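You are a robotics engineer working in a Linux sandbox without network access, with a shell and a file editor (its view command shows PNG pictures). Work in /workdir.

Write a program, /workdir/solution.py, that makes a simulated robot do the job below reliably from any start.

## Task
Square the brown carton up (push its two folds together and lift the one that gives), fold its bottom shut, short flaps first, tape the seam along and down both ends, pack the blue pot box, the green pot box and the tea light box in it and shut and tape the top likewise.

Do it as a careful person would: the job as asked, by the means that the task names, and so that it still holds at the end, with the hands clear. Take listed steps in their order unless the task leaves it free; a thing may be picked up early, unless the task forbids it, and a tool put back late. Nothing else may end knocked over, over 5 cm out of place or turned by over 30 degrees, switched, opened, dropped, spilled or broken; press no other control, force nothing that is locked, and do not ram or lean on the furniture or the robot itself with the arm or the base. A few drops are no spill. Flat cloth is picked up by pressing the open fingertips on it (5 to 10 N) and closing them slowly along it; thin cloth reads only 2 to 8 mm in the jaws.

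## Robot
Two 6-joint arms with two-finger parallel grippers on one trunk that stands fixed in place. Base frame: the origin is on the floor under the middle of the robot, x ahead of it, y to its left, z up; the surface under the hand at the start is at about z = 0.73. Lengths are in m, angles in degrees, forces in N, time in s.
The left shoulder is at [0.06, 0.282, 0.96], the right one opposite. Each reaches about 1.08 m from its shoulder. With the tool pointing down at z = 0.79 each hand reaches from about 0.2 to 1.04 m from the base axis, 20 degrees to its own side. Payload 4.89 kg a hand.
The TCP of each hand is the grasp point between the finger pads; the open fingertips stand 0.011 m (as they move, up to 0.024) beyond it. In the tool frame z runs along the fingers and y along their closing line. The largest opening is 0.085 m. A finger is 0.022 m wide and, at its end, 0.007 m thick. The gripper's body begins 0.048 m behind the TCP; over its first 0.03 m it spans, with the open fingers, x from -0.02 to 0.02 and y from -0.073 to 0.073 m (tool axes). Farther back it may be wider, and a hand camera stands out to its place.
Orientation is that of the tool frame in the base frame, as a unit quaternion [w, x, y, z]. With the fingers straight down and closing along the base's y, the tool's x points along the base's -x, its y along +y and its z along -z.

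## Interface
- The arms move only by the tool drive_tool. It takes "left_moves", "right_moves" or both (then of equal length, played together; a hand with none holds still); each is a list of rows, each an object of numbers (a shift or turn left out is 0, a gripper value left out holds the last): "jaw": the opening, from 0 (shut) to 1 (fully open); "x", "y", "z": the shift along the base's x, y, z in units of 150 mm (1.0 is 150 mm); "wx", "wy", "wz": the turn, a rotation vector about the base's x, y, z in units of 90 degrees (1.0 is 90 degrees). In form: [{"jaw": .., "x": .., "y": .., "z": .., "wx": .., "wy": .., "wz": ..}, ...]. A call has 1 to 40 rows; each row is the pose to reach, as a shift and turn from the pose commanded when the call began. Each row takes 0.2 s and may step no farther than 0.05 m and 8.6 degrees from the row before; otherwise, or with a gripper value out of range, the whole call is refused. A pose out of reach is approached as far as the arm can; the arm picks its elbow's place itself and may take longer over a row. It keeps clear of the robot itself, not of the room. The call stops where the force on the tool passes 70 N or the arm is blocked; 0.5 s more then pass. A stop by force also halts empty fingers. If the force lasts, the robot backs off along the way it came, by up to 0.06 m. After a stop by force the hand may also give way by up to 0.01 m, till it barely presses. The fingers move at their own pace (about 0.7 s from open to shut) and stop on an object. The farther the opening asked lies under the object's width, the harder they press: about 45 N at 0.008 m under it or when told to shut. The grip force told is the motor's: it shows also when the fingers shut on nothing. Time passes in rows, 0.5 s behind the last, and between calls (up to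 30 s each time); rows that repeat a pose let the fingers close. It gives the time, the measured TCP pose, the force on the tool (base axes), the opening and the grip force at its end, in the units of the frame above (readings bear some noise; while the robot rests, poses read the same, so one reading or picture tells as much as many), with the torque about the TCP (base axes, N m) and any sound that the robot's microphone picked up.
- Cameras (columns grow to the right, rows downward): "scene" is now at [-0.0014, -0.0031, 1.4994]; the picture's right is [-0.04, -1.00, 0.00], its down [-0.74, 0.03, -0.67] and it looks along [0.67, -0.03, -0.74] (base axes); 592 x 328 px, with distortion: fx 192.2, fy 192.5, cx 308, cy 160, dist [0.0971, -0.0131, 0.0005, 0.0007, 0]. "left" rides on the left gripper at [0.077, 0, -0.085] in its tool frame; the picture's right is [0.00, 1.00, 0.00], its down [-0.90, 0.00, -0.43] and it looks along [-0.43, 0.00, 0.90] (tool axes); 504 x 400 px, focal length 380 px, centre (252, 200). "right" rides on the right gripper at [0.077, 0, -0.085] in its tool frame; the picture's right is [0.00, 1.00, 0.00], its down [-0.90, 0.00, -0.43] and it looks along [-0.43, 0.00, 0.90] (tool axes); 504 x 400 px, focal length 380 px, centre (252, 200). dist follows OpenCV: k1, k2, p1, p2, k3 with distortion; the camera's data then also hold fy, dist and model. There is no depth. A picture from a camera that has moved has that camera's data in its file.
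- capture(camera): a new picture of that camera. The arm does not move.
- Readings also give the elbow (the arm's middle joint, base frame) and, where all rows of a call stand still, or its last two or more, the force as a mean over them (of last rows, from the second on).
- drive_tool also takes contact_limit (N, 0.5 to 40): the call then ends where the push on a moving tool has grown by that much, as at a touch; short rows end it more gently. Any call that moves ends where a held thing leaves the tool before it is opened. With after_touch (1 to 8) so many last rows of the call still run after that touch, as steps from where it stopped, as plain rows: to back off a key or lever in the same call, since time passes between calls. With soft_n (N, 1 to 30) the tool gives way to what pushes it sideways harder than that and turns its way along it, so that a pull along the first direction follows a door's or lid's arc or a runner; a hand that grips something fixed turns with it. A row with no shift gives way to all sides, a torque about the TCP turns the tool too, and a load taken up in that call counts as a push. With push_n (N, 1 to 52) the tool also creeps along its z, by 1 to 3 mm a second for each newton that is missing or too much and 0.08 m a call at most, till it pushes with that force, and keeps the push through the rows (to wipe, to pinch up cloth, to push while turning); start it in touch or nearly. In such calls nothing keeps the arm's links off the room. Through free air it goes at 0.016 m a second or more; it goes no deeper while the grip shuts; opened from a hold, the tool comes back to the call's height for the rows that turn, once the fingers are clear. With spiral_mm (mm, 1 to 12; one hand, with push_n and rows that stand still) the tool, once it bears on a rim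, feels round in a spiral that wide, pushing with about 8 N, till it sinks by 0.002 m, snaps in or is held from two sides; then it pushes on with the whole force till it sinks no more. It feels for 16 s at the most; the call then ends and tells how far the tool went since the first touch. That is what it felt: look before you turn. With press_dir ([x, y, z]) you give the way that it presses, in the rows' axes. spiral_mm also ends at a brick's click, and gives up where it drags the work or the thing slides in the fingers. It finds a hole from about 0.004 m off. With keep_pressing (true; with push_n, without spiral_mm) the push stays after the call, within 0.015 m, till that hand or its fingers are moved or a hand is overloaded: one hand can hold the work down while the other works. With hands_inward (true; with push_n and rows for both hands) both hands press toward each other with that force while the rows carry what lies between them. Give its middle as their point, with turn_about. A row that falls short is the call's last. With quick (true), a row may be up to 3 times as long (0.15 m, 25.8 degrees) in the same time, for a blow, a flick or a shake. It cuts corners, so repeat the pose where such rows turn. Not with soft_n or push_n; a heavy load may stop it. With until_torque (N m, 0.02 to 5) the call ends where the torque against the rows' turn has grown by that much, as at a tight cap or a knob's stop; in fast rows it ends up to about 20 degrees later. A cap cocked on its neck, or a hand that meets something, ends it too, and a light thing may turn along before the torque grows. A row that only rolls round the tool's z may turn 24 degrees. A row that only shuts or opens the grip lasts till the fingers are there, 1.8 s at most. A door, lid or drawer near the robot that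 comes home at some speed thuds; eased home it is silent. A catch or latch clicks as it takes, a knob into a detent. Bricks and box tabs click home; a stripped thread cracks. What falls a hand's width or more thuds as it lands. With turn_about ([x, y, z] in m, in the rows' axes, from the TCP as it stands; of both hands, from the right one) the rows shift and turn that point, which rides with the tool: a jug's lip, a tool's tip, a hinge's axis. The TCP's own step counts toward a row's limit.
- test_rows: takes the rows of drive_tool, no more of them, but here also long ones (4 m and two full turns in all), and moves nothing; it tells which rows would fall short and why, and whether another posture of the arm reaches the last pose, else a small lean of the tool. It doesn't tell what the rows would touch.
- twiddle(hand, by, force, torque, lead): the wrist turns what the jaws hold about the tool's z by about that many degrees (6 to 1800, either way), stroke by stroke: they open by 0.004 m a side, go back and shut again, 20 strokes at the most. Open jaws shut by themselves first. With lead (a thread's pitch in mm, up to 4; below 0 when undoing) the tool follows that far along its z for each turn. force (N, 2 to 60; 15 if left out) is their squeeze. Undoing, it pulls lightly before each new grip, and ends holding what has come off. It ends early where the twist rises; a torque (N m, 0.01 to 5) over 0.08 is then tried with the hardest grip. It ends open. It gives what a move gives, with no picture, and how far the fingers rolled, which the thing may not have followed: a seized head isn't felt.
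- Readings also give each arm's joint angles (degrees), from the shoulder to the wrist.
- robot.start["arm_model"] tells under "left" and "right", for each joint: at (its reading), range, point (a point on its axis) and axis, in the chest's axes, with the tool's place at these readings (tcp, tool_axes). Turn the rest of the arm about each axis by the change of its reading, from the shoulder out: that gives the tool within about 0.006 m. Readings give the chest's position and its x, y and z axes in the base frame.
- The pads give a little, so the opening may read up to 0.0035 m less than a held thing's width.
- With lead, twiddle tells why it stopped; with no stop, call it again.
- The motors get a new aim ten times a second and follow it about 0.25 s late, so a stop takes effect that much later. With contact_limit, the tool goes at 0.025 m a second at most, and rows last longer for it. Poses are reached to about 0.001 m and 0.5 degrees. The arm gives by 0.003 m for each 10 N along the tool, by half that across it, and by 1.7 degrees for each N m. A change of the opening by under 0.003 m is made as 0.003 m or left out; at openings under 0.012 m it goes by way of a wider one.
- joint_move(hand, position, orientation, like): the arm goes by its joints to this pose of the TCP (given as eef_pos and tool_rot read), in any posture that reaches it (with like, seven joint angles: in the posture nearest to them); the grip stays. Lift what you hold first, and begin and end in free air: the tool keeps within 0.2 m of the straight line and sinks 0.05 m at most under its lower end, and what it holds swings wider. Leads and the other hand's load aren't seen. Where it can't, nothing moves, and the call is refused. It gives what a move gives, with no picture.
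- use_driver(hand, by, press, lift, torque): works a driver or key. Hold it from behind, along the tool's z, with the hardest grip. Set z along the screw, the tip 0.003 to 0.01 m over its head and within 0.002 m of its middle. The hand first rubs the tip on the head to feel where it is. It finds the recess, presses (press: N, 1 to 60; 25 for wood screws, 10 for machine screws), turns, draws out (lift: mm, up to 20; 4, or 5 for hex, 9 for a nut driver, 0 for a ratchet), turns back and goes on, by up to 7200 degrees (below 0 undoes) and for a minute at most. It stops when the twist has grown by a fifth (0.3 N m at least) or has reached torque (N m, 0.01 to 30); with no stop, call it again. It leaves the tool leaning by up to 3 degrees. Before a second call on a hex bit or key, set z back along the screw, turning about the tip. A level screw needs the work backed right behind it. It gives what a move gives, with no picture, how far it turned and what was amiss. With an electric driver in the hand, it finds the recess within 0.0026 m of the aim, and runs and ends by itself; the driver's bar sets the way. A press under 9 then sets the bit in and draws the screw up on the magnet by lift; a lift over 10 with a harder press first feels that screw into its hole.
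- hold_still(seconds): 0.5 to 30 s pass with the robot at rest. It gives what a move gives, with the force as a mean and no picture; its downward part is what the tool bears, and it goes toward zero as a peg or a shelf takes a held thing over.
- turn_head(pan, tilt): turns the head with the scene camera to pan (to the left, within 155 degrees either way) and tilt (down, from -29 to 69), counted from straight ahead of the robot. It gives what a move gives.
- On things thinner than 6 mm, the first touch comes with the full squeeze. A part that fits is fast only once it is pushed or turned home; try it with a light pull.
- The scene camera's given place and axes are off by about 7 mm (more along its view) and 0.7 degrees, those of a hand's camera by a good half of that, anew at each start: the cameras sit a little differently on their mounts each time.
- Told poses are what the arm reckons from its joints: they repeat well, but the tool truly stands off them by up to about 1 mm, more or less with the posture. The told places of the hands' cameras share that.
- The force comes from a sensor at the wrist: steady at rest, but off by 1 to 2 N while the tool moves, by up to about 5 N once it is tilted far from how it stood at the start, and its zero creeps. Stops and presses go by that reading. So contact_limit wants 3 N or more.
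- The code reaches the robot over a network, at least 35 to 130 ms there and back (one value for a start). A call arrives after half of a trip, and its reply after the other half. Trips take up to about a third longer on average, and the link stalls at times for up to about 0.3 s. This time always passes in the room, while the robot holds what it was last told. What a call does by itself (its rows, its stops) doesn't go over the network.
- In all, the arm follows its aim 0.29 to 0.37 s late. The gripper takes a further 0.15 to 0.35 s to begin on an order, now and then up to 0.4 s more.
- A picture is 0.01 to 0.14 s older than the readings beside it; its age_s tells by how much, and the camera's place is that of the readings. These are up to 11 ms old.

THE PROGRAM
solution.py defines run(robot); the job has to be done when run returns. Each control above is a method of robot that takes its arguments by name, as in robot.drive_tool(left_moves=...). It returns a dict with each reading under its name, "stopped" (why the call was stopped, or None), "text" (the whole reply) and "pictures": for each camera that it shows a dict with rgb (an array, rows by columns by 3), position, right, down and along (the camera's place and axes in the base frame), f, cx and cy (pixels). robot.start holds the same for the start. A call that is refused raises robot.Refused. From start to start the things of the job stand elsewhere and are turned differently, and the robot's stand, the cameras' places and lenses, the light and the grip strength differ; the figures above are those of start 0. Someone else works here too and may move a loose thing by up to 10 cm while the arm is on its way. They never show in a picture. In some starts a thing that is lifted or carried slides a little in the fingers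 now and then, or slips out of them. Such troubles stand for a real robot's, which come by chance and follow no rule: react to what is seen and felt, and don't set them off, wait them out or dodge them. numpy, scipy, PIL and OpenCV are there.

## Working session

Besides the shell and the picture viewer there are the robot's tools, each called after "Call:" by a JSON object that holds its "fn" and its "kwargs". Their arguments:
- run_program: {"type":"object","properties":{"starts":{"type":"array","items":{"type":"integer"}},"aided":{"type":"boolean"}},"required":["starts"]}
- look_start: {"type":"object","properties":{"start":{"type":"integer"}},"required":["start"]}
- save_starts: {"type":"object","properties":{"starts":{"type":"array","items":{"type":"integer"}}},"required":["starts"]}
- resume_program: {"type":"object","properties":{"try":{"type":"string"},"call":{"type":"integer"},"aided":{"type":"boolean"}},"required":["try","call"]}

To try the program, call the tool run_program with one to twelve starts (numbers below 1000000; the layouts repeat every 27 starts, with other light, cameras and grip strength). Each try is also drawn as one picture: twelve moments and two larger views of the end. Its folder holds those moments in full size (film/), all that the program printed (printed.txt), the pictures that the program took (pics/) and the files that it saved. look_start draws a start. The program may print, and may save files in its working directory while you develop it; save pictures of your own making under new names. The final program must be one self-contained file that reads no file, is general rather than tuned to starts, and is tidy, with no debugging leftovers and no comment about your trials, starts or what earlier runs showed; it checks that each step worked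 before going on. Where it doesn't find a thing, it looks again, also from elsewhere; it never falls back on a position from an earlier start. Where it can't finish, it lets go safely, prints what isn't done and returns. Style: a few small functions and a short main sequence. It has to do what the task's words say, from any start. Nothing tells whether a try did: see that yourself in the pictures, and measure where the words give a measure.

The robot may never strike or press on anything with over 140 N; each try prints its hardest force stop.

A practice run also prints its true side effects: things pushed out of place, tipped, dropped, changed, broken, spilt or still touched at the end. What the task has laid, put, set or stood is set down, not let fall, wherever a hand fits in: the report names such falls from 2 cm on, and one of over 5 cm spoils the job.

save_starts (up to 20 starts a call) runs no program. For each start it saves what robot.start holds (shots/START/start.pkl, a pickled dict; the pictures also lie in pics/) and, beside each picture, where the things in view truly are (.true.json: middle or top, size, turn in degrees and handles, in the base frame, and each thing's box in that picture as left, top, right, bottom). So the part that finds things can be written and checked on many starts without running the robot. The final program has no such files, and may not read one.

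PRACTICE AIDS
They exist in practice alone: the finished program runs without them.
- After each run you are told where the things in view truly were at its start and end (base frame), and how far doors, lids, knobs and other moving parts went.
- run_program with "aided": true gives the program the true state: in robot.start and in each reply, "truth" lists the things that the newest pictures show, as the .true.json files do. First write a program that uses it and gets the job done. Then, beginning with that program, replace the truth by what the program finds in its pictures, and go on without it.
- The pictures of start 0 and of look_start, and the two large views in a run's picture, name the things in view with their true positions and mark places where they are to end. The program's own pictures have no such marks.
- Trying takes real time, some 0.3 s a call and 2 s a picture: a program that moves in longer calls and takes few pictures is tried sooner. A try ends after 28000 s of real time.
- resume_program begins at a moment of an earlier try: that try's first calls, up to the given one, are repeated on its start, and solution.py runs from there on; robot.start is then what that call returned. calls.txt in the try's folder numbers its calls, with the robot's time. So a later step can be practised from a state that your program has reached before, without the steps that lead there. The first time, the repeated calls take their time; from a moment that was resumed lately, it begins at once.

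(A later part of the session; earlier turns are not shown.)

```bash
cd /workdir; cat src/d1_match.py; cat src/d2_eyes.py
```

```text
# ---------------------------------------------------------------- matching shapes to pictures
# A shape is a list of convex outlines: frame, corners in that frame, and the tint by which the inside stands out, if any.

WHITE, DARK, RED, WARM, BUFF = (0, 0.3, 0.7), (-0.3, -0.4, -0.3), (1, -1, 0), (1, 0, -1), (-0.8, 1.4, 0)
BY_CHANCE = 0.2


def rectangle(length, width):
    return np.array([[1, 1, 0], [-1, 1, 0], [-1, -1, 0], [1, -1, 0]]) * [length / 2, width / 2, 0]


def circle(radius):
    return radius * np.array([heading(deg) for deg in range(0, 360, 15)])


def hidden(eye, points, outlines):
    """Which points lie behind one of the rectangles."""
    behind = np.zeros(len(points), bool)
    for frame, corners, _ in outlines:
        if len(corners) == 4:
            a, b = apply(inv(frame), eye), apply(inv(frame), points)
            t = a[2] / (a[2] - b[:, 2] + 1e-12)
            behind |= (t > 0) & (t < 0.995) & (abs(a + t[:, None] * (b - a))[:, :2] < corners[0, :2]).all(axis=1)
    return behind


class View:
    """A picture, the pose of its camera, and the part of it that the balls of the arms leave free."""

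    def __init__(self, picture, camera, balls):
        self.camera, self.maps = camera, {}
        self.lens = np.array([[picture['f'], 0, picture['cx']], [0, picture.get('fy', picture['f']), picture['cy']], [0, 0, 1]])
        image = cv2.undistort(np.float32(picture['rgb']) + 20, self.lens, np.array(picture.get('dist', [0.0] * 5)))
        self.colours = np.log(np.maximum(image, 20))
        v, u = np.indices(image.shape[:2])
        rays = np.dstack([u, v, np.ones_like(u)]) @ inv(self.lens).T
        rays = np.float32(rays / norm(rays, axis=2, keepdims=True))
        free = image.min(axis=2) > 19.9
        for centre, radius in zip(apply(inv(camera), balls[:, :3]), balls[:, 3]):
            if norm(centre) > radius:
                free &= rays @ np.float32(centre) < np.sqrt(centre @ centre - radius ** 2)
        self.free = cv2.erode(np.uint8(free), np.ones((5, 5)), borderValue=0) > 0

    def pixels(self, points):
        """Of points in the camera's frame."""
        return points[..., :2] / np.maximum(points[..., 2:], 0.01) * np.diag(self.lens)[:2] + self.lens[:2, 2]

    def cells(self, points):
        u, v = np.moveaxis(self.pixels(points) + 0.5, -1, 0).astype(int)
        return v.clip(0, self.free.shape[0] - 1), u.clip(0, self.free.shape[1] - 1)

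    def ridges(self, tint):
        """For 24 directions, how strong an edge runs across that direction at each pixel, from 0 to 255."""
        grey = self.colours.mean(axis=2, keepdims=True)
        image = self.colours @ np.float32(tint) if tint else 2 * self.colours - grey
        (v, u), found = np.mgrid[-7:8, -7:8], [None] * 24
        for i in range(12):
            c, s = cosd(15 * i), sind(15 * i)
            kernel = (u * c + v * s) * np.exp(-(u * c + v * s) ** 2 / 2.9 - (v * c - u * s) ** 2 / 32)
            step = cv2.filter2D(image, -1, 2 * kernel / abs(kernel).sum())
            for j, size in ((i, step), (i + 12, -step)) if tint else ((i, norm(step, axis=2) / 1.7),):
                ahead, behind = (cv2.warpAffine(size, np.array([[1, 0, k * c], [0, 1, k * s]]), size.shape[::-1]) for k in (1, -1))
                faint = 0.05 + 3 * np.median(abs(size[::4, ::4]))
                found[j] = np.uint8(255 * size ** 2 / (size ** 2 + faint ** 2)) * (self.free & (size >= np.maximum(ahead, behind).clip(0)))
        return found if tint else found[:12] * 2

    def near_edges(self, tint, blur):
        if (tint, blur) not in self.maps:
            if not blur:
                maps = self.ridges(tint)
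            else:
                disc = cv2.getStructuringElement(cv2.MORPH_ELLIPSE, (2 * blur + 1,) * 2)
                maps = [cv2.GaussianBlur(cv2.dilate(one, disc), None, 0.8 * blur) for one in self.near_edges(tint, 0)]
            self.maps[tint, blur] = np.array(maps)
        return self.maps[tint, blur]

    def marks(self, outlines):
        """For each outline, points on its visible edges, and the direction in which the inside lies from each."""
        eye = self.camera[:3, 3]
        for frame, corners, _ in outlines:
            seen_from = inv(self.camera) @ frame
            if corners[:, 2].any():
                corners = corners[cv2.convexHull(np.float32(self.pixels(apply(seen_from, corners))), None, True, False)[:, 0]]
            elif apply(inv(frame), eye)[2] < 0:
                corners = corners[::-1]
            ring = np.vstack([corners, corners[:1]])
            along = np.r_[0, np.cumsum(norm(np.diff(ring, axis=0), axis=1))]
            step = np.clip(along[-1] / 60, 0.012 * apart(frame, self.camera), 0.012)
            points, ahead = (np.array([np.interp(np.arange(d, along[-1], step) + more, along, axis) for axis in ring.T]).T
                             for d, more in ((step / 2, 0), (step / 2, 1e-4)))
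            u, v = (self.pixels(apply(seen_from, ahead)) - self.pixels(apply(seen_from, points))).T
            shown = ~hidden(eye, apply(frame, points), outlines)
            yield points[shown], np.round(np.degrees(np.arctan2(-u, v)) / 15).astype(int)[shown] % 24


class Match:
    """How well shape(values) lies on the edges in the views, for values near the given ones."""

    def __init__(self, views, shape, values):
        outlines, nudged = shape(values), [shape(values + nudge) for nudge in 1e-4 * np.eye(len(values))]
        self.values, self.groups = values, []
        for view in views:
            for i, (points, directions) in enumerate(view.marks(outlines)):
                here, *there = (apply(inv(view.camera) @ some[i][0], points) for some in [outlines] + nudged)
                if len(points):
                    self.groups.append((view, outlines[i][2], directions, np.float32(here), np.float32((np.array(there) - here) / 1e-4)))

    def look_up(self, trials, tolerance):
        """For each trial and each mark: how near it is to a strong edge, and whether it can be seen."""
        strength, seen = [], []
        for view, tint, directions, points, slopes in self.groups:
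            blur = 2 ** int(np.log2(np.clip(tolerance * view.lens[0, 0] / np.median(norm(points, axis=1)), 1, 16)))
            v, u = view.cells(points + np.tensordot(np.float32(trials - self.values), slopes, 1))
            strength.append(view.near_edges(tint, blur)[directions, v, u])
            seen.append(view.free[v, u])
        return np.hstack(strength) / np.float32(255), np.hstack(seen)

    def scores(self, trials, tolerance):
        strength, seen = self.look_up(trials, tolerance)
        return ((strength - BY_CHANCE) * seen).sum(axis=1)

    def supports(self, trials, tolerance):
        """The mean strength of the edges under the marks that can be seen; less where only a few can."""
        strength, seen = self.look_up(trials, tolerance)
        return (strength * seen).sum(axis=1) / (seen.sum(axis=1) + 25)

    def support(self):
        return self.supports(self.values[None], 0.002)[0]


def refined(views, shape, start, spread):
    """The match near the start values, found by ever narrower random trials."""
    values, scatter = np.array(start, float), np.diag(spread) ** 2
    for tolerance in (0.008, 0.004, 0.002, 0.001):
        match = Match(views, shape, values)
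        for _ in range(4):
            trials = CHANCE.multivariate_normal(values, scatter, 400)
            scores = match.scores(trials, tolerance) - 0.5 * (((trials - start) / spread) ** 2).sum(axis=1)
            leading = trials[np.argsort(-scores)[:40]]
            values, scatter = leading.mean(axis=0), 1.5 * np.cov(leading.T) + np.diag(spread) ** 2 * (10 * tolerance) ** 2
    return Match(views, shape, values)


def searched(views, shape, spread, reach, yaws, step):
    """Matches at the most likely places; the first values are x, y and yaw."""
    xs, ys = (np.array_split(np.arange(-r, r, step), int(r / step / 16) + 1) for r in np.broadcast_to(reach, 2))
    tiles = [np.pad(list(itertools.product(x, y, [yaw])), [(0, 0), (0, len(spread) - 3)]) for x in xs for y in ys for yaw in yaws]
    supports = np.hstack([Match(views, shape, tile.mean(axis=0)).supports(tile, 1.3 * step) for tile in tiles])
    trials, found = np.vstack(tiles), []
    for _ in range(2 + len(xs)):
        start = trials[np.argmax(supports)]
        supports[(norm(trials[:, :2] - start[:2], axis=1) < 4 * step) & (abs(trials[:, 2] - start[2]) < 100)] = 0
        found.append(refined(views, shape, start, spread))
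    return found


# ---------------------------------------------------------------- how the things look

PICTURE = CAMERA @ turn(Z, 90)  # a hand camera's right, down and along in the tool frame
TAPE_WIDTH = 0.048
CONVINCING = {'board': 0.3, 'leaflet': 0.3, GUN: 0.45, 'flat carton': 0.2, **dict.fromkeys(BOXES, 0.5)}
SUPPORT = {}  # DEV


def block(size, rounding=0.0):
    corners = np.array(list(itertools.product((-1, 1), repeat=3)))
    bulges = rounding * np.array([unit(v) for v in itertools.product((0, 1), repeat=3) if any(v)])
    return (corners[:, None] * (np.array(size) / 2 - rounding + bulges)).reshape(-1, 3)


def fingers_shape(frame):
    """The open fingers: the light side of each, and its dark pad with the rounded end."""
    pad = [(s * (0.0059 + 0.0051 * cosd(a)), 0.0046 + 0.0051 * sind(a)) for s in (-1, 1) for a in (0, 30, 60, 90)]
    pad += [(-0.011, -0.027), (0.011, -0.027)]
    return ([(frame @ shift(0.011, s * 0.0467, -0.01) @ turn(Y, 90), rectangle(0.034, 0.0051), WHITE) for s in (-1, 1)]
            + [(frame, np.array([(x, s * y, z) for x, z in pad for y in (0.0425, 0.0441)]), DARK) for s in (-1, 1)])


def board_shape(frame):
    return [(frame @ shift(z=-0.006), block((*BOARD, 0.012)), WARM)]


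def leaflet_shape(frame):
    return [(frame @ turn(X, LEAFLET_LEAN + 90), rectangle(*LEAFLET), WHITE)]


def gun_shape(frame):
    """The handle, the hub, the face and the whole of the roll, and the corner of the side plate."""
    roll = frame @ shift(0.0367, 0.0091, 0.0538)
    return [(frame @ shift(-0.0878, -0.018, 0.028), block((0.13, 0.0209, 0.038), 0.005), RED), (roll, circle(0.0372), RED),
            (roll, circle(0.0541), None), (roll, np.vstack([circle(0.0541), circle(0.0541) - TAPE_WIDTH * Z]), None),
            (frame @ shift(-0.0229, -0.004, 0.0023), rectangle(0.03, 0.055), None)]


def box_shape(frame, name):
    length, width, height = BOXES[name]
    return [(frame @ shift(z=height), rectangle(length - 0.001, width - 0.001), WHITE),
            (frame @ shift(z=height / 2), block(BOXES[name], 0.0012), None)]


def flat_shape(frame):
    """The upper layer: a long panel, and a short one that slopes down to the fold that gives, which is at the frame's x."""
    crease = frame @ shift(0.03, 0, 0.0128)
    outlines = [(crease @ shift(y=s * (WALL + FLAP) / 2), rectangle(0.0057, FLAP), DARK) for s in (-1, 1)]
    for panel, length in ((crease @ shift(-LENGTH / 2), LENGTH), (crease @ turn(Y, 2.2) @ shift(WIDTH / 2), WIDTH)):
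        outlines += [(panel, rectangle(length, WALL), BUFF), (panel, rectangle(length - 0.0055, FLAT[1]), BUFF)]
    return outlines


def carton_shape(frame, shear, flaps):
    """Both faces of the walls and flaps. flaps tells how far those that show are folded inward, by hand and kind."""
    outlines = []
    for hand, long in itertools.product(HANDS, (True, False)):
        at = hinge(frame, hand, long) @ (shift(y=-WIDTH / 2 * sind(shear)) if long else turn(Z, -shear))
        width, high = (LENGTH, WALL) if long else (WIDTH, WALL - 0.008)
        plates = [(at @ shift(z=-high), high, width)]
        if frame[2, 3] > BOARD_TOP + UPRIGHT + FLAP / 2:
            low = FLAP + (WALL - high) / 2
            plates.append((at @ shift(z=-high - low), low, width - 0.0055))
        if (hand, long) in flaps:
            plates.append((at @ turn(Y, -flaps[hand, long]), FLAP + 0.0007, width - 0.0055))
        outlines += [(foot @ shift(x, 0, tall / 2) @ turn(Y, 90), rectangle(tall, wide), None) for foot, tall, wide in plates for x in (0, CARD)]
    return outlines


def tape_shape(frame):
    return [(frame @ shift(z=0.001), rectangle(LENGTH + 2 * CARD, TAPE_WIDTH), RED)]


def shape_of(name, frame, shear=0.0, left=0.0, right=0.0):
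    plain = {'board': board_shape, 'leaflet': leaflet_shape, GUN: gun_shape, 'flat carton': flat_shape}
    if name in plain or name in BOXES:
        return plain[name](frame) if name in plain else box_shape(frame, name)
    state = name.split()[0]
    folded = 90 if state in ('shut', 'taped') else -47 if 'spread' in name else 0
    flaps = {('left', True): folded + left, ('right', True): folded + right}
    if state == 'open':
        flaps.update({(hand, False): 0 for hand in HANDS})
    seam = {'shut': [(frame @ shift(z=0.0005), rectangle(LENGTH, 0.002), DARK)], 'taped': tape_shape(frame)}
    return carton_shape(frame, shear, flaps) + seam.get(state, [])


def doubts(name):
    """By how much the values after x, y and yaw may be off: a box's height and tilt, the carton's shear and long flaps."""
    if name in BOXES:
        return [0.004, 6, 6]
    if 'carton' in name and 'flat' not in name:
        return [6 if name == 'open carton' else 1] + [6 if 'spread' in name else 2] * 2
    return []


def moved(name, guess, values):
    frame = level(guess, guess[2, 3]) @ shift(*values[:2]) @ turn(Z, values[2])
    if name in BOXES:
        middle = BOXES[name][2] / 2
        return frame @ shift(z=middle + values[3]) @ turn(X, values[4]) @ turn(Y, values[5]) @ shift(z=-middle)
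    return frame


def looks_right(views, name, frame):
    """What the outline alone does not tell: that there is tape on the seam, and which pot is pictured on a lid."""
    if name == 'taped carton':
        return refined(views, lambda off: tape_shape(frame @ shift(y=off[0]) @ turn(Z, off[1])), np.zeros(2), np.array([0.002, 1])).support() > 0.15
    if 'pot' not in name:
        return True
    lid = apply(frame, [(x, y, BOXES[name][2]) for x in np.linspace(-0.022, 0.022, 11) for y in np.linspace(-0.022, 0.022, 11)])
    blueness = 0
    for view in views:
        cells = view.cells(apply(inv(view.camera), lid))
        blue = view.colours[cells][view.free[cells]] @ [0, -1, 1]
        blueness += (blue - np.median(blue)).sum() if len(blue) else 0
    return (blueness > 0) == ('blue' in name)


def sighted(views, name, guess, reach, swing, step=0.006, suits=None):
    """The frame at which the views show that thing, within reach of the guess and turned by up to swing; or None."""
    def shape(values):
        return shape_of(name, moved(name, guess, values), *values[3:])
    spread = np.array([step, step, 3, *doubts(name)])
    near = refined(views, shape, 0 * spread, spread)
    matches = [near] + searched(views, shape, spread, reach, np.arange(-swing, swing + 1, 7.5), step)
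    for match in sorted(matches, key=lambda match: -match.support() * (1.1 if match is near else 1)):
        frame = moved(name, guess, match.values)
        if match.support() > CONVINCING.get(name, 0.28) and looks_right(views, name, frame) and (not suits or suits(frame)):
            SUPPORT[name] = match  # DEV
            return frame
    return None


def facing(frame, direction):
    """The frame, turned round if its x points away from that direction."""
    return frame if frame[:3, 0] @ direction > 0 else frame @ turn(Z, 180)


def finger_balls(tool, opening):
    tip = 0.011 + 0.013 * np.sqrt(max(0, 1 - opening / 0.085))
    chain = np.array([(0, opening / 2 + 0.005, tip - 0.008, 0.012), (0, opening / 2 + 0.01, tip - 0.035, 0.015),
                      (0, opening / 2 + 0.02, tip - 0.047, 0.016), (0, 0.055, -0.06, 0.022)])
    balls = np.vstack([np.linspace(a, b, 4) * [1, s, 1, 1] for a, b in zip(chain, chain[1:]) for s in (-1, 1)])
    return np.c_[apply(tool, balls[:, :3]), balls[:, 3]]


class Eyes:
    def __init__(self, robot, arms):
        self.robot, self.arms = robot, arms
        self.mounts = {}  # hand: where its camera really sits, in the frame that it is told to have

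    def view(self, camera):
        picture, arms = self.robot.capture(camera=camera)['pictures'][camera], self.arms
        if camera in HANDS and camera not in self.mounts:
            self.calibrate(camera, [self.robot.start['pictures'][camera], picture])
        told = pose(picture['position'], np.array([picture[axis] for axis in ('right', 'down', 'along')]).T)
        balls = [finger_balls(arms.measured(h), arms.width(h)) for h in HANDS]
        balls += [arm_balls(h, joints(h, arms.measured(h)), None, False) for h in HANDS if h != camera]
        return View(picture, told @ self.mounts.get(camera, pose()), np.vstack(balls))

    def calibrate(self, hand, pictures):
        """A camera sees its own open fingers shifted by as much as it sits off its place."""
        views = [View(picture, PICTURE, np.zeros((0, 4))) for picture in pictures]
        match = max((refined(views, lambda off: fingers_shape(pose(PICTURE[:3, :3] @ off)), np.zeros(3), np.array([0.003, 0.003, 0.005]))
                     for _ in range(3)), key=Match.support)
        self.mounts[hand] = pose(-match.values)

    def glance(self):
        """Board and leaflet as the head sees them, or None."""
        views = [self.view('scene')]
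        board = sighted(views, 'board', shift(0.6, 0.1, BOARD_TOP), (0.4, 0.6), 90, step=0.02)
        if board is None:
            return None
        board = facing(board, cross(Z, board[:3, 3]))
        leaflet = sighted(views, 'leaflet', board @ shift(0, -0.31, 0.121), (0.3, 0.12), 30, step=0.012)
        return None if leaflet is None else Bench(board, leaflet)

    def survey(self, bench):
        """Enter on the bench what the hands' cameras show; tells what is still missing."""
        views, reach = [self.view(hand) for hand in HANDS], np.array(BOARD) / 2
        if not bench.lying:
            for name, doubt in (('board', 0.06), ('leaflet', 0.05)):
                closer = sighted(views, name, getattr(bench, name), doubt, 7.5)
                setattr(bench, name, getattr(bench, name) if closer is None else closer)
        searches = {GUN: (reach, 180, 0.01), **{name: (reach + 0.04, 45 if 'pot' in name else 90, 0.006) for name in reversed(BOXES)},
                    'flat carton': (reach - 0.05, 180, 0.008)}
        for name in [name for name in searches if name not in (*bench.lying, bench.shape)]:
            def apart_from_others(frame):
                return name not in BOXES or all(gap_between(frame, BOXES[name], *part) > -0.01 for part in bench.loose())
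            found = sighted(views, name, bench.board, *searches[name], apart_from_others)
            if found is not None:
                bench.note(name, level(found, BOARD_TOP))
        return [name for name in searches if name not in (*bench.lying, bench.shape)]

    def find(self, name, guess, hands, reach):
        return sighted([self.view(hand) for hand in hands], name, guess, reach, 15 + 250 * reach)

    def held(self, name, hand):
        """The tool's pose in the frame of the thing that it holds, which may have slid and turned between the fingers; or None."""
        def slid(values):
            return GRIPS[name] @ shift(values[0], 0, values[1]) @ turn(Y, values[2])

        def shape(values):
            return shape_of(name, self.arms.measured(hand) @ inv(slid(values)))
        views, spread = [self.view(hand)], np.array([0.002, 0.002, 2])
        matches = [refined(views, shape, 0 * spread, spread)] + searched(views, shape, spread, (0.018, 0.018), range(-18, 19, 3), 0.002)
        match = max(matches, key=lambda match: match.scores(match.values[None], 0.001)[0] - norm(match.values / spread))
        SUPPORT[name] = match  # DEV
        return slid(match.values) if match.support() > 0.4 else None
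```

```bash
cd /workdir; cat src/e_steps.py
```

```text
# ---------------------------------------------------------------- the steps

NEAR, FAR = 0.03, 0.11           # how far around its last place a thing is sought
HOLDING_DOWN = np.zeros((0, 4))  # the load of a hand that is busy but carries nothing


class Job:
    def __init__(self, robot):
        self.robot, self.arms = robot, Arms(robot)
        self.eyes = Eyes(robot, self.arms)
        self.bench = None
        self.spot = self.opening = self.yaw = None  # where to work, how to open the carton, how to hold its seam
        self.homes = {}                             # name: where a thing was taken from, until it is put down
        self.clamped = False                        # whether the carton hangs between the two hands

    # ---- getting about and looking

    def stand(self):
        return angles({h: self.arms.measured(h) for h in HANDS})

    def travel(self, station, opening=None):
        """Bring the hands there through free air."""
        for _ in range(3):
            self.arms.aim.update({h: self.arms.measured(h) for h in station})
            stop = self.arms.swing(route(self.bench, self.stand(), angles(station)), opening)
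            if not stop or all(apart(self.arms.aim[h], T) < 0.02 and norm(rotvec(self.arms.aim[h], T)) < 6 for h, T in station.items()):
                return
        raise Trouble(stop)

    def rest(self, hands=HANDS):
        self.travel({h: pose((0.45, 0.45 * SIDE[h], 1.05)) @ pointing(-Z, -X) for h in hands})

    def locate(self, name, guess, reach=FAR):
        """Find a thing from above; where it does not show, look from elsewhere and from farther off."""
        self.bench.note(name, guess)
        for attempt in range(5):
            distance = (0.42 if 'flat' in name else 0.32) + 0.04 * attempt
            view = choose_view(self.bench, self.stand(), guess[:3, 3], distance, 3 * attempt)
            self.travel(view, 0.085)
            found = self.eyes.find(name, guess, view, reach * (1 + attempt / 2))
            if found is not None:
                return self.bench.note(name, level(found, guess[2, 3]))
        raise Trouble('the %s is not to be seen' % name)

    def confirm(self, name, frame, hands):
        """See from where the hands are that a thing is in its place, and just where."""
        seen = self.eyes.find(name, frame, hands, NEAR)
        if seen is None or apart(level(seen, 0), level(frame, 0)) > 0.018:
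            raise Astray(name, frame)
        return self.bench.note(name, seen)

    def approach(self, station, opening):
        """Go to station(carton), and make sure of the carton from there."""
        self.travel(station(self.bench.carton), opening)
        return self.confirm(self.bench.shape, self.bench.carton, HANDS)

    def persist(self, step, *args):
        """Do a step; if a thing goes astray, find it and begin the step anew."""
        for _ in range(3):
            try:
                return step(*args)
            except Astray as lost:
                self.bench.loads = {h: balls for h, balls in self.bench.loads.items() if not len(balls)}
                self.locate(lost.name, lost.near)
        return step(*args)

    def survey(self):
        """Find the board with the head, then the things on it with the hands."""
        self.bench = self.eyes.glance()
        for pan, tilt in ((15, 45), (-20, 45), (40, 50), (0, 35)):
            if self.bench is None:
                self.robot.turn_head(pan=pan, tilt=tilt)
                self.bench = self.eyes.glance()
        if self.bench is None:
            raise Trouble('the board is not to be seen')
        for x, y, distance in ((0.2, -0.04, 0.55), (0.3, 0.03, 0.45), (0.1, 0.03, 0.45), (0.25, -0.1, 0.5)):
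            for hand in HANDS:
                point = apply(self.bench.board, (x * SIDE[hand], y, 0))
                self.travel(choose_view(self.bench, self.stand(), point, distance, among=[hand]), 0.085)
            missing = self.eyes.survey(self.bench)
            if not missing:
                return
        raise Trouble('not to be seen: ' + ', '.join(missing))

    # ---- taking and putting down

    def take(self, name, hand, frame):
        arms, bench, grip = self.arms, self.bench, GRIPS[name]
        width, squeeze = (0.022, 0.022) if name == GUN else (BOXES[name][1], 0.004)

        def station(frame, back):
            return {hand: frame @ grip @ shift(z=-back)}
        self.travel(station(frame, 0.085), width + 0.024)
        seen = self.confirm(name, frame, [hand])
        askew = seen[2, 2] < cosd(8) and least_room(bench, [station(seen, 0), station(seen, 0.085)]) > 0.005
        frame = seen if askew else level(seen, seen[2, 3])
        arms.glide([station(frame, 0.07), station(frame, 0.04)])
        blocked = arms.slide([station(frame, 0)], limit=8)
        if not blocked:
            arms.set_fingers(hand, width - squeeze)
        if blocked or abs(arms.width(hand) - width) > 0.006:
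            arms.set_fingers(hand, width + 0.024)
            arms.glide([station(frame, 0.085)])
            raise Astray(name, frame)
        del bench.lying[name]
        self.homes.setdefault(name, level(frame, frame[2, 3]))
        arms.held[hand], bench.loads[hand] = (name, grip), load_balls(name)
        arms.glide([raised(station(frame, 0), 0.085)])

    def grip(self, hand):
        """See how the thing sits in the fingers."""
        name, grip = self.arms.held[hand]
        seen = self.eyes.held(name, hand)
        self.arms.held[hand] = name, grip if seen is None else seen
        return self.arms.held[hand][1]

    def put_down(self, hand, place, over=0.085):
        arms, (name, grip) = self.arms, self.arms.held[hand]
        self.travel({hand: shift(z=over) @ place @ grip})
        grip = self.grip(hand)

        def station(z):
            return {hand: shift(z=z) @ place @ grip}
        arms.glide([station(over), station(0.016)], limit=6)
        z = arms.feel(station, [0.016, *np.arange(0.008, -0.02, -0.002)], {hand: Z}, 4 if name == GUN else 2.5)
        del arms.held[hand], self.bench.loads[hand]
        self.bench.note(name, place)
        arms.glide([station(z)] * 5, arms.width(hand) + (0.028 if name == GUN else 0.008))
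        arms.glide([station(0.03)], step=0.01)
        arms.glide([station(over)], step=0.025)
        if self.eyes.find(name, place, [hand], NEAR) is None and apart(self.locate(name, place), place) > NEAR:
            raise Astray(name, place)
        del self.homes[name]

    def carry(self, name, places, over=0.085):
        hand, box, place = choose_grip(self.bench, name, places)
        self.rest([h for h in HANDS if h != hand])
        self.take(name, hand, box)
        self.put_down(hand, place, over)

    # ---- squaring up

    def flat(self):
        return facing(self.bench.carton, self.bench.board[:3, 0])

    def drag(self, flat, place):
        """Slide the flat carton along under the fingertips."""
        def station(frame, z, hand, yaw):
            return {hand: frame @ shift(z=0.022 + z) @ turn(Z, yaw) @ pointing(-Z, X)}
        way, _ = best(list(itertools.product(HANDS, range(0, 360, 90))),
                      lambda way: least_room(self.bench, [station(T, z, *way) for T in (flat, place) for z in (0, 0.06)]))
        self.travel(station(flat, 0.06, *way), 0.085)
        z = self.arms.feel(lambda z: station(flat, z, *way), np.arange(0.012, -0.015, -0.003), {way[0]: Z}, 10)
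        self.arms.glide([station(place, z, *way), station(place, 0.06, *way)], step=0.01)
        self.locate('flat carton', place @ inv(flat) @ self.bench.carton)

    def make_room(self):
        """Choose where to open the carton and where to work on it, and clear both places."""
        bench = self.bench
        gives = np.sign(self.locate('flat carton', bench.carton)[:3, 0] @ bench.board[:3, 0])
        place, self.opening = choose_opening(bench, self.flat(), gives)
        self.spot = choose_spot(bench, self.opening)
        areas = opening_area(self.flat()) + opening_area(place)
        for name in in_the_way(bench, areas, self.spot):
            self.persist(self.carry, name, free_places(bench, name, areas, self.spot))
        if apart(place, self.flat()) > 0:
            self.drag(self.flat(), place)

    def square_up(self):
        """Push the folds together, lift the one that gives until the carton is wide open, and stand it on end."""
        self.make_room()
        arms, hands, lying = self.arms, self.opening.hands, self.opening.lying
        self.approach(lambda _: hands(lying(self.flat(), 0, 0.07), 0, -0.012), 0)
        flat = self.flat()
        beside, outward = hands(lying(flat, 0), 0, -0.012), {h: s * flat[:3, 0] for h, s in SIDE.items()}
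        arms.glide([raised(beside, 0.045)])
        if arms.slide([beside], limit=8):
            arms.glide([raised(beside, 0.07)])
            raise Astray('flat carton', self.bench.carton)
        [self.robot.capture(camera=h) for h in HANDS]  # DEV
        arms.glide([raised(beside, -0.0055)] * 3)
        self.opening.lower = {h: beside[h][2, 3] - arms.measured(h)[2, 3] - 0.0004 for h in HANDS}
        firm = arms.feel(lambda d: hands(lying(flat, 0), 0, d), [-0.012, *np.arange(-0.002, 0.02, 0.003)], outward, 25)
        arms.glide([hands(lying(flat, a, np.interp(a, [20, 50], [0, 0.002])), a, np.interp(a, [8, 30, 60], [firm, 0.003, 0]))
                    for a in np.arange(2.5, 131, 2.5)], step=0.03)
        wide = lying(flat, FOLD_STOP, 0.002)
        firm = arms.feel(lambda d: hands(wide, FOLD_STOP, d), np.arange(-0.002, 0.014, 0.002), outward, 13)
        self.clamped, high = True, self.opening.standing(self.spot, 0.14)
        arms.glide([hands(between(shift(z=0.06) @ wide, high, t), FOLD_STOP, firm) for t in np.linspace(0, 1, 16)], step=0.025)
        [self.robot.capture(camera=h) for h in (*HANDS, 'scene')]  # DEV
        up = arms.feel(lambda z: hands(self.opening.standing(self.spot, z), FOLD_STOP, firm),
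                       np.arange(0.015, -0.02, -0.003), dict.fromkeys(HANDS, Z), 1.5)
        self.clamped, down = False, self.opening.standing(self.spot, up)
        arms.glide([hands(down, a) for a in range(FOLD_STOP, 45, -5)] + [hands(down, 50, -0.01)])
        self.locate('open carton', self.spot @ shift(z=UPENDED))

    # ---- flaps

    def fold_short_flaps(self):
        """Bend both in as far as they go, so that they stay shut when they spring back."""
        arms = self.arms
        carton = self.approach(lambda c: raised(on_short_flaps(c, 0, 0.025), 0.05), 0)
        arms.glide([on_short_flaps(carton, 0, 0.025)] + [on_short_flaps(carton, a) for a in range(0, 162, 7)], limit=20)
        end = arms.feel(lambda a: on_short_flaps(carton, a), np.arange(165, 198, 4), {h: -s * carton[:3, 0] for h, s in SIDE.items()}, 3)
        arms.glide([on_short_flaps(carton, a) for a in np.linspace(end, 70, 10)] + [raised(on_short_flaps(carton, 70), 0.08)], step=0.025)
        self.bench.note(self.bench.shape.replace('open', 'half-shut'), carton)

    def press_seam(self, along, newtons):
        carton = self.bench.carton
        self.arms.feel(lambda gap: on_seam(carton, along, self.yaw, gap), [0.006, *np.arange(-0.002, -0.025, -0.003)], {'right': Z}, newtons)
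        self.bench.loads['right'] = HOLDING_DOWN

    def let_go_of_seam(self, along):
        off = raised(on_seam(self.bench.carton, along, self.yaw), 0.045)
        self.arms.glide([off, {'right': pose(-0.11 * self.bench.carton[:3, 1] + 0.03 * Z) @ off['right']}], step=0.025)
        self.bench.loads.pop('right', None)

    def fold_long_flaps(self):
        """Fold both; the left hand keeps one down while the right hand turns, and then holds both."""
        arms, first = self.arms, -50 if 'spread' in self.bench.shape else 0
        carton = self.approach(lambda c: on_long_flaps(c, first, 0.035), 0)
        self.yaw, _ = holding_yaw(self.bench, carton)
        arms.glide([on_long_flaps(carton, a) for a in range(first, 91, 10)], limit=20)
        self.bench.note('half-shut carton', carton)
        arms.feel(lambda down: only('left', on_long_flaps(carton, 90, down=down)), np.arange(0, 0.025, 0.003), {'left': Z}, 4)
        arms.glide([only('right', on_long_flaps(carton, a, out)) for a, out in ((70, 0), (50, 0), (30, 0), (10, 0.035))], step=0.025)
        self.travel(on_second_flap(carton, -20, self.yaw, 0.035), 0.085)
        arms.glide([on_second_flap(carton, a, self.yaw) for a in range(10, 81, 10)]
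                   + [on_second_flap(carton, 90, self.yaw, 0.004, 0.05), on_seam(carton, 0.05, self.yaw, 0.006)], limit=20)
        self.press_seam(0.05, 11)
        arms.glide([only('left', raised(on_long_flaps(carton, a, out), z)) for a, out, z in ((90, 0, 0.02), (60, 0.04, 0.03))], step=0.025)
        self.locate('shut carton', carton, NEAR)

    def spread_long_flaps(self):
        """Bend the long flaps outward, out of the way of the hand that packs."""
        carton = self.approach(lambda c: raised(in_long_flaps(c, 0, 0.016), 0.05), 0)
        self.arms.glide([in_long_flaps(carton, 0, 0.016)] + [in_long_flaps(carton, a) for a in range(-10, -101, -10)], limit=15)
        self.arms.glide([in_long_flaps(carton, a) for a in range(-90, -19, 10)] + [raised(in_long_flaps(carton, -20), 0.06)], step=0.025)
        self.bench.note('open carton spread', carton)

    # ---- tape

    def roller_at(self, along, up, pitch):
        return rolling(self.bench.carton, along, up, pitch, self.arms.held['left'][1])

    def roll(self, *places):
        self.arms.glide([self.roller_at(*place) for place in (*places, places[-1])], step=0.008, deg=4)

    def roll_on_top(self, up, *places):
        """Roll along the seam, aiming a little under where the roller finds it."""
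        for along, pitch in places:
            self.roll((along, up, pitch))
            gun = inv(self.bench.carton) @ self.arms.measured('left') @ inv(self.arms.held['left'][1])
            up = apply(gun, ROLLER)[2] - np.interp(pitch, [70, 120], [0.0055, 0.0035])
        return up

    def start_tape(self):
        """Roll up the right end and onto the seam; gives the roller's height there."""
        arms = self.arms
        for _ in range(3):
            self.travel(self.roller_at(-0.138, -0.03, 70))
            self.grip('left')
            arms.sounds.clear()
            near = arms.feel(lambda s: self.roller_at(s, -DOWN_THE_END, 70), [-0.135, *np.arange(-0.122, -0.09, 0.003)],
                             {'left': -self.bench.carton[:3, 0]}, 6)
            self.roll((near, 0.019, 70))
            up = arms.feel(lambda up: self.roller_at(near + 0.008, up, 70), np.arange(0.019, -0.004, -0.002), {'left': Z}, 6)
            up = self.roll_on_top(up, (-0.07, 70), (-0.04, 70))
            if 'rip' in arms.sounds:
                return up
            self.roll((-0.04, 0.05, 70))
        raise Trouble('no tape comes off the roll')

    def end_tape(self, up):
        """Roll over the edge and down the left end, and tilt the blade onto the tape."""
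        self.roll((0.095, up + 0.001, 125), (0.105, up + 0.001, 130), (0.115, up - 0.002, 135), (0.122, up - 0.008, 140))
        far = self.arms.feel(lambda s: self.roller_at(s, up - 0.018, 145), np.arange(0.124, 0.095, -0.002),
                             {'left': self.bench.carton[:3, 0]}, 5.5)
        self.roll((far, -DOWN_THE_END, 145))
        for pitch in range(141, 104, -4):
            self.roll((far, -DOWN_THE_END, pitch))
            if self.arms.sounds[-1] == 'snap':
                return self.roll((far + 0.04, -DOWN_THE_END, pitch), (far + 0.05, 0, pitch))
        raise Trouble('the blade does not cut the tape')

    def tape(self):
        """The right hand holds the seam shut ahead of the roller, and then behind it."""
        bench = self.bench
        self.take(GUN, 'left', bench.lying[GUN])
        if 'right' in bench.loads:
            up = self.start_tape()
            self.let_go_of_seam(0.05)
            up = self.roll_on_top(up, (-0.01, 73), (0.02, 82), (0.045, 93), (0.065, 106), (0.085, 120))
            self.travel(raised(on_seam(bench.carton, -0.045, self.yaw), 0.04))
            self.press_seam(-0.045, 14)
            self.end_tape(up)
            self.let_go_of_seam(-0.045)
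        self.put_down('left', self.homes[GUN])
        bench.note('shut carton', self.locate('taped carton', bench.carton))

    # ---- turning over, packing, leaving

    def tip(self, spot, tilt, was, start, end):
        """Take the carton by its ends, at its middle, and tip it by a quarter turn."""
        arms, outward = self.arms, {h: s * spot[:3, 0] for h, s in SIDE.items()}
        arms.glide([on_ends(spot @ shift(z=start), t, -0.03) for t in np.linspace(was, tilt, 12)], step=0.03)
        firm = arms.feel(lambda d: on_ends(spot @ shift(z=start), tilt, d), [-0.012, *np.arange(-0.002, 0.014, 0.002)], outward, 14)
        self.clamped = True
        arms.glide([on_ends(spot @ shift(z=0.125), tilt + t, firm) for t in np.linspace(0, 90, 14)], step=0.02)
        z = arms.feel(lambda z: on_ends(spot @ shift(z=z), tilt + 90, firm), end + np.arange(0.012, -0.015, -0.003),
                      dict.fromkeys(HANDS, Z), 2)
        self.clamped = False
        arms.glide([on_ends(spot @ shift(z=z), tilt + 90, -0.03)])

    def turn_over(self):
        standing, lying = UPENDED / 2, (WIDTH + 2 * CARD) / 2
        tilt, _ = tipping_tilt(self.bench, level(self.bench.carton, BOARD_TOP))
        spot = level(self.approach(lambda c: on_ends(c @ shift(z=-standing), tilt + 45, -0.04), 0.043), BOARD_TOP)
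        self.tip(spot, tilt, tilt + 45, standing, lying)
        self.tip(spot, tilt, tilt + 90, lying, standing)
        self.arms.glide([on_ends(spot @ shift(z=standing), tilt + t, -0.04) for t in (90, 75, 60, 45)], step=0.03)
        self.locate('open carton', spot @ shift(z=UPRIGHT))

    def pack(self, name):
        carton = self.locate(self.bench.shape, self.bench.carton)
        if gap_between(self.bench.lying[name], BOXES[name], carton, (LENGTH, WIDTH)) > 0:
            slots = box_slots(carton, name)
            self.carry(name, slots, carton[2, 3] + FLAP + 0.02 - slots[0][2, 3])

    def let_go(self):
        """Set down whatever is held, and take the hands away."""
        arms = self.arms
        if self.clamped:
            arms.slide([raised(arms.aim, -0.2)], limit=5)
        for hand in HANDS:
            arms.slide([{hand: shift(z=0.03) @ arms.aim[hand] @ shift(z=-0.03)}], limit=20)
        for hand, (name, _) in list(arms.held.items()):
            self.put_down(hand, self.homes[name])
        self.rest()


def run(robot):
    job = Job(robot)
    shut = [('fold the short flaps', job.fold_short_flaps), ('fold the long flaps', job.fold_long_flaps), ('tape the seam', job.tape)]
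    steps = [('find the things', job.survey), ('square the carton up', job.square_up),
             *((what + ' of the bottom', step) for what, step in shut),
             ('turn the carton over', job.turn_over), ('spread the long flaps', job.spread_long_flaps),
             *(('pack the ' + name, job.pack, name) for name in BOXES),
             *((what + ' of the top', step) for what, step in shut), ('take the hands away', job.rest)]
    try:
        while steps:
            job.persist(*steps[0][1:])
            steps.pop(0)
    except (Trouble, robot.Refused) as trouble:
        print('Stopped: %s. Not done: %s.' % (trouble, ', '.join(step[0] for step in steps)))
        with contextlib.suppress(Trouble, robot.Refused):
            if job.bench:
                job.let_go()
```

```bash
cd /workdir; cat src/z_dev.py; cat tmp/v2.py; cat tmp/data.py; cat tmp/evalsurvey.py; cat tmp/around.sh; cat tmp/resume.py
```

```text
# ---------------------------------------------------------------- DEV: logging
import pickle, traceback, sys
np.set_printoptions(precision=3, suppress=True, linewidth=220)


def off(A, B):
    D = inv(A) @ B
    return '[%.1f %.1f %.1f mm %.1f deg]' % (*(D[:3, 3] * 1000), azimuth(D[:3, 0]))


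def tool_of(r, hand):
    return pose(r[hand + '_eef_pos'], Rotation.from_quat(np.roll(r[hand + '_tool_rot'], -1)).as_matrix())


def nearest_yaw(T, guess, period):
    if guess is None:
        return T
    d = azimuth(T[:3, 0]) - azimuth(guess[:3, 0])
    return T @ turn(Z, wrap(d, period) - d)


def true_frame(shape, K, guess):
    if shape in BOXES:
        t = K.get(shape)
        return t and nearest_yaw(pose(np.array(t['centre']) - [0, 0, BOXES[shape][2] / 2]) @ turn(Z, t['yaw']), guess, 180 if 'tea' in shape else 90)
    if shape == 'tape gun':
        t = K.get('red tape gun')
        return t and pose([*t['centre'][:2], t['centre'][2] - GUN_AXIS]) @ turn(Z, t['yaw'])
    if shape == 'flat carton':
        t = K.get('brown carton inside')
        return t and pose([*t['top'][:2], 0.742]) @ turn(Z, t['yaw']) @ shift(0.07, 0.045) @ turn(Z, 180)
    c = lambda n: np.array(K[n]['centre']) if n in K else None
    f, b, l, r = (c('brown carton' + n) for n in ('', ' back wall', ' left wall', ' right wall'))
    pairs = [(p, q) for p, q in ((f, b), (l, r)) if p is not None and q is not None]
    if not pairs:
        return None
    mid = np.mean([p + q for p, q in pairs], axis=0) / 2
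    g = azimuth(guess[:3, 0])
    yaws = [wrap(azimuth(p - q) + (90 if p is f else 0) - g, 180) for p, q in pairs]
    return pose([*mid[:2], guess[2, 3]]) @ turn(Z, g + yaws[-1])


def gun_grip(lean, up):
    return shift(-0.065, -0.018, GUN_AXIS + up) @ turn(Y, -lean) @ pointing(-Z, X)


def true_gun_grip(t, tool):
    from scipy.optimize import least_squares
    G = lambda x: shift(x[1], 0, x[2]) @ gun_grip(x[0], 0.003)
    def res(x):
        T = tool @ inv(G(x))
        return np.r_[apply(T, (0, 0, GUN_AXIS)) - t['centre'], apply(T, (-0.093, -0.018, GUN_AXIS)) - t['handles'][0], 0.001 * (np.degrees(np.arccos(T[2, 2])) - t['tilt']), x[2] * 0.5]
    return G(least_squares(res, [45, 0, 0], x_scale=[1, 0.001, 0.001]).x)


def inspect_ends(job):
    c, blocks = job.bench.carton, job.bench.blocks(True)
    for s in (1, -1):
        point, stand = apply(c, (0.1 * s, 0, -0.03)), job.stand()
        views = [{h: viewing(point, -c[:3, :3] @ [s * cosd(a), sind(a), 0] * slant - Z, d, heading(b))} for h in HANDS for slant in (1.0, 0.7) for a in (0, 25, -25)
                 for d in (0.3, 0.24) for b in range(0, 360, 45)]
        def cost(v):
            (h, q), = angles(v).items()
            other = [arm_balls(o, stand[o], None, True) for o in HANDS if o != h]
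            return abs(q - stand[h]).max() / 100 + 3 * (-(v[h] @ CAMERA)[2, 2]) - 200 * min(ENOUGH, *margins({h: q}, blocks, {}, True, other))
        v = min(views, key=cost)
        job.travel(v, 0.085)
        job.arms.robot.capture(camera=next(iter(v)))
        job.rest(v)


def carton_state(K):
    return ' '.join('%s=%s' % (''.join(w[0] for w in n.split()[2:]), t['now']) for n, t in sorted(K.items()) if 'carton' in n and 'now' in t)


LOG, NOTES, STATES, JOBS = [], [], [], []


def log(*words):
    LOG.append(' '.join(map(str, words)))


class Logged:
    def __init__(self, robot):
        self.r, self.start, self.Refused, self.n, self.last, self.shots = robot, robot.start, robot.Refused, globals().get('FIRST', 0), robot.start, []

    def __getattr__(self, name):
        def call(**kw):
            st = [f.name for f in traceback.extract_stack()]
            tag = '>'.join(x for x in st[st.index('run') + 2:-1] if x not in ('glide', 'slide', '_drive', 'swing', 'persist', '<lambda>', '<listcomp>', 'call', 'step', 'view', 'spy'))
            out = getattr(self.r, name)(**kw)
            self.n += 1
            if name == 'capture':
                t = out.get('truth') or []
                K = {x['name']: x for x in (t['things'] if isinstance(t, dict) else t)}
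                log('%3d %s %s  %s' % (self.n, tag, kw['camera'], carton_state(K)))
                fr, ctx = sys._getframe(), {}
                while fr:
                    if fr.f_code.co_name in ('find', 'held'):
                        ctx = dict(shape=fr.f_locals['name'], guess=fr.f_locals.get('guess'), grip=GRIPS.get(fr.f_locals['name']) if fr.f_code.co_name == 'held' else None)
                    fr = fr.f_back
                self.shots.append(dict(ctx, n=self.n, tag=tag, camera=kw['camera'], pic=out['pictures'][kw['camera']], truth=K,
                                       reading={k: v for k, v in self.last.items() if k not in ('pictures', 'truth', 'arm_model')}))
                return out
            self.last = out
            hands = [h for h in HANDS if h + '_moves' in kw] or HANDS
            heard = [l for l in out['text'].splitlines() if 'heard' in l]
            short = ' '.join(l for l in out['text'].splitlines() if 'reach' in l)
            if short or out['stopped'] and 'left the tool' not in out['stopped']:
                NOTES.append('%d:stop' % self.n)
            log('%3d t%.0f %s x%d %s %s %s' % (self.n, out['time_s'], tag, len(kw.get(hands[0] + '_moves', [])), ' '.join(
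                '%s p%s F%s w%.4f g%.0f' % (h[0].upper(), np.array(out[h + '_eef_pos']), np.round(out[h + '_force'], 1), out[h + '_grip_width'], out[h + '_grip_force'])
                for h in hands), 'STOP ' + out['stopped'] if out['stopped'] else short, ' '.join(heard)))
            return out
        return call


def spied(method):
    plain = getattr(Eyes, method)

    def spy(eyes, *args):
        n, name = len(eyes.robot.shots), args[0]
        SUPPORT.clear()
        found = plain(eyes, *args)
        K = {k: v for s in eyes.robot.shots[n:] for k, v in s['truth'].items()}
        if method == 'survey':
            log('   => missing', found, {k: round(float(m.support()), 2) for k, m in SUPPORT.items()})
            NOTES.extend(found)
        elif found is None:
            log('   =>', name, 'NOT FOUND')
            NOTES.append('%d:no %s' % (eyes.robot.n, name))
        else:
            m, true = SUPPORT[name], None
            if method == 'find':
                true = true_frame(name, K, found)
                tilt = ' tilt %.0f (%s)' % (np.degrees(np.arccos(min(1, found[2, 2]))), K.get(name, {}).get('tilt')) if name in BOXES else ''
                log('   =>', name, 'sup %.2f' % m.support(), 'moved', off(args[1], found), 'error', true is not None and off(true, found), tilt, m.values[3:] if 'carton' in name else '')
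            else:
                if name == GUN and 'red tape gun' in K:
                    true = true_gun_grip(K['red tape gun'], tool_of(eyes.robot.last, 'left'))
                log('   => held', name, 'sup %.2f' % m.support(), m.values * [1000, 1000, 1], true is not None and 1000 * (apply(true @ inv(found), ROLLER) - ROLLER + [0, 0, 0.0022]))
        return found
    setattr(Eyes, method, spy)


for _name in ('survey', 'find', 'held'):
    spied(_name)
plain_run = run


def recorded(name):
    plain = getattr(Job, name)

    def step(job, *args):
        JOBS[:] = [job]
        state = {k: v for k, v in vars(job).items() if k not in ('arms', 'eyes', 'robot')}
        state = dict(state, bench=job.bench and vars(job.bench), opening=job.opening and vars(job.opening))
        STATES.append((job.robot.n, name, args, pickle.dumps((state, job.eyes.mounts, job.arms.held))))
        try:
            return plain(job, *args)
        except Trouble as e:
            log(traceback.format_exc(limit=-4))
            NOTES.append('%d:%s' % (job.robot.n, e))
            raise
    setattr(Job, name, step)


for _name in ('survey', 'square_up', 'fold_short_flaps', 'fold_long_flaps', 'tape', 'turn_over', 'spread_long_flaps', 'pack', 'carry', 'let_go'):
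    recorded(_name)


def restored(robot, blob):
    state, mounts, held = pickle.loads(blob)
    job = Job(robot)
    vars(job).update(state)
    job.eyes.mounts, job.arms.held = mounts, held
    job.bench = Bench(None, None)
    vars(job.bench).update(state['bench'])
    job.opening = Opening(1, 30)
    vars(job.opening).update(state['opening'] or {})
    return job


def run(robot):
    logged = Logged(robot)
    try:
        plain_run(logged)
        if STATES and STATES[-1][1] == 'tape' and 'FIRST' not in globals():
            inspect_ends(JOBS[0])
    except Exception:
        print(traceback.format_exc(limit=-3))
    logged.capture(camera='scene')
    print('; '.join(dict.fromkeys(NOTES))[:600])
    open('log.txt', 'w').write('\n'.join(LOG) + '\n')
    pickle.dump(logged.shots, open('shots.pkl', 'wb'))
    pickle.dump(STATES, open('states.pkl', 'wb'))
exec(open('/workdir/tmp/v1.py').read())
exec(open('/workdir/src/d2_eyes.py').read())
z=open('/workdir/src/z_dev.py').read(); exec(z[z.index('def off'):z.index('def inspect_ends')])
import os
def calibrate(pics,six=True):
    vs=[View(p,PICTURE,np.zeros((0,4))) for p in pics]
    def F(v): return pose(PICTURE[:3,:3]@v[:3])@pose(R=Rotation.from_rotvec(np.radians(v[3:])).as_matrix())
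    m=max((refined(vs,lambda v:fingers_shape(F(np.r_[v,0,0,0])),np.zeros(3),np.array([.003,.003,.005])) for _ in range(2)),key=lambda m:m.support())
    m2=refined(vs,lambda v:fingers_shape(F(v)),np.r_[m.values,0,0,0],np.array([.001,.001,.001,.25,.25,.25]))
    return F(np.r_[m.values,0,0,0]),F(m2.values),m.support(),m2.support()
MP='/workdir/tmp/mounts.pkl'
MOUNTS=pickle.load(open(MP,'rb')) if os.path.exists(MP) else {}
def mount(S,run,h,kind=1):
    if (run,h) not in MOUNTS:
        pics=[s['pic'] for s in S if s['run']==run and s['camera']==h and s['reading'][h+'_grip_width']>0.084][:2]
        MOUNTS[run,h]=calibrate(pics) if pics else (np.eye(4),np.eye(4),0,0); pickle.dump(MOUNTS,open(MP,'wb'))
    return inv(PICTURE)@inv(MOUNTS[run,h][kind])@PICTURE if kind>=0 else np.eye(4)
def view_of(S,s,kind=1,held=False):
    r,c=s['reading'],s['camera']; balls=[]
    for h in HANDS:
        T=tool_of(r,h); balls.append(finger_balls(T,r[h+'_grip_width']))
        if h!=c: balls.append(arm_balls(h,joints(h,T),None,False))
    return View(s['pic'],cam_of(s['pic'])@(mount(S,s['run'],c,kind) if c!='scene' else np.eye(4)),np.vstack(balls))
def groups(S):
    out=[]
    for s in S:
        if s.get('shape') is None or s['shape'].startswith('dev'): continue
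        if out and out[-1][-1]['run']==s['run'] and out[-1][-1]['n']==s['n']-1 and out[-1][-1]['tag']==s['tag']: out[-1].append(s)
        else: out.append([s])
    return out
def truth_of(g):
    K={}
    for s in g: K.update(s['truth'])
    return K
class Fake:
    def __init__(s,start): s.start=start; s.queue={}; s.last=start
    def capture(s,camera): return {'pictures':{camera:s.queue[camera]}}
def fake_eyes(start):
    r=Fake(start); return Eyes(r,Arms(r))
def true_K(i):
    import json; K={}
    for c in ('scene','left','right'):
        t=json.load(open('/workdir/shots/%d/pics/000_%s.true.json'%(i,c))); t=t['things'] if isinstance(t,dict) else t
        K.update({x['name']:x for x in t})
    return K
def on(t,z=0.742,more=0): return pose([*t['centre'][:2],z])@turn(Z,t['yaw']+more)
exec(open('/workdir/src/d_truth.py').read().split('class ')[0])
def true_board(i): r=LAYOUTS[i%27]; return pose([*r[2:4],0.742])@turn(Z,r[4]+180)
import pickle,glob,collections,os
def shots(pats=('04[014]_*','03[4679]_*')):
    out=[]
    for p in pats:
        for d in sorted(glob.glob('/workdir/runs/'+p)):
            if os.path.exists(d+'/shots.pkl'):
                for s in pickle.load(open(d+'/shots.pkl','rb')): s['run']=d.split('/')[-1].replace('start',''); out.append(s)
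    return out
def montage(ims,cols,scale=1,out='/workdir/tmp/m.png',labels=None):
    import cv2,numpy as np
    ims=[cv2.resize(np.ascontiguousarray(i[...,::-1] if i.ndim==3 else np.dstack([i]*3)),None,fx=scale,fy=scale,interpolation=cv2.INTER_AREA) for i in ims]
    H=max(i.shape[0] for i in ims); W=max(i.shape[1] for i in ims); m=np.zeros(((len(ims)+cols-1)//cols*H,cols*W,3),np.uint8)
    for k,im in enumerate(ims):
        if labels: cv2.putText(im,str(labels[k]),(3,13),0,0.42,(0,255,255),1)
        m[k//cols*H:k//cols*H+im.shape[0],k%cols*W:k%cols*W+im.shape[1]]=im
    cv2.imwrite(out,m)
exec(open('/workdir/tmp/v2.py').read())
cv2.setNumThreads(1)
S=shots(sys.argv[2:] or ['04[04]_*'])
for run in sorted({s['run'] for s in S})[int(sys.argv[1])::2]:
    i=int(run.split('_')[1])%27
    g=[s for s in S if s['run']==run and s['tag']=='survey>survey']; K=true_K(i); K.update(truth_of(g))
    if not g: continue
    st=dict(g[-1]['reading']); e=fake_eyes(st); e.robot.queue={'scene':[s for s in S if s['run']==run and s['camera']=='scene'][0]['pic']}
    b=e.glance(); SUPPORT.clear(); t=time.time(); V={x['camera']:view_of(S,x,0) for x in g[:2]}; e.view=V.get
    print(run,e.survey(b),'%.0fs'%(time.time()-t),end=' ')
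    for n,f in [('board',b.board),('flat carton',b.carton),*b.lying.items()]:
        T=true_board(i) if n=='board' else true_frame(n,K,f)
        print(n[:4],'NONE' if f is None else ('?' if T is None else '[%.0f %.0f %.0f]'%(*apply(inv(T),apply(f,(0,0,0.02)))[:2]*1000,azimuth((inv(T)@f)[:3,0])))+'%.2f'%SUPPORT[n].support(),end=' ')
    print()
# around.sh RUN from to [width]
awk -v a=$2 -v b=$3 '/^ *[0-9]+ [t a-z]/ && $1+0>0 {n=$1+0} n>=a && n<=b' /workdir/runs/$1/log.txt | grep -E '^ *[0-9]+ |=>|Astray|Trouble:' | grep -v 'raise ' | sed -E 's/ [a-z]+=[-0-9.]+//g; s/square_up>make_room>//; s/the commanded pose now.*//' | cut -c1-${4:-170}
"""resume.py truth|dev RUN method occurrence < code   (code runs with job, arms, robot)"""
import sys,glob,pickle,subprocess,base64,textwrap
mode,run,name,k=sys.argv[1:5]; d=glob.glob('/workdir/runs/%03d_*'%int(run))[0]
S=pickle.load(open(d+'/states.pkl','rb')); n,_,args,blob=[s for s in S if s[1]==name][int(k)]
calls=[l.split() for l in open(d+'/calls.txt')]
while calls[n-1][3]=='capture': n-=1
subprocess.run(['bash','/workdir/build.sh',mode])
open('/workdir/solution.py','a').write('\n\nimport base64\nFIRST=%d\ndef plain_run(robot):\n    job=restored(robot,base64.b64decode(%r)); arms=job.arms\n'%(n,base64.b64encode(blob))+textwrap.indent(sys.stdin.read(),'    '))
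print('try',d.split('/')[-1],'call',n)
```

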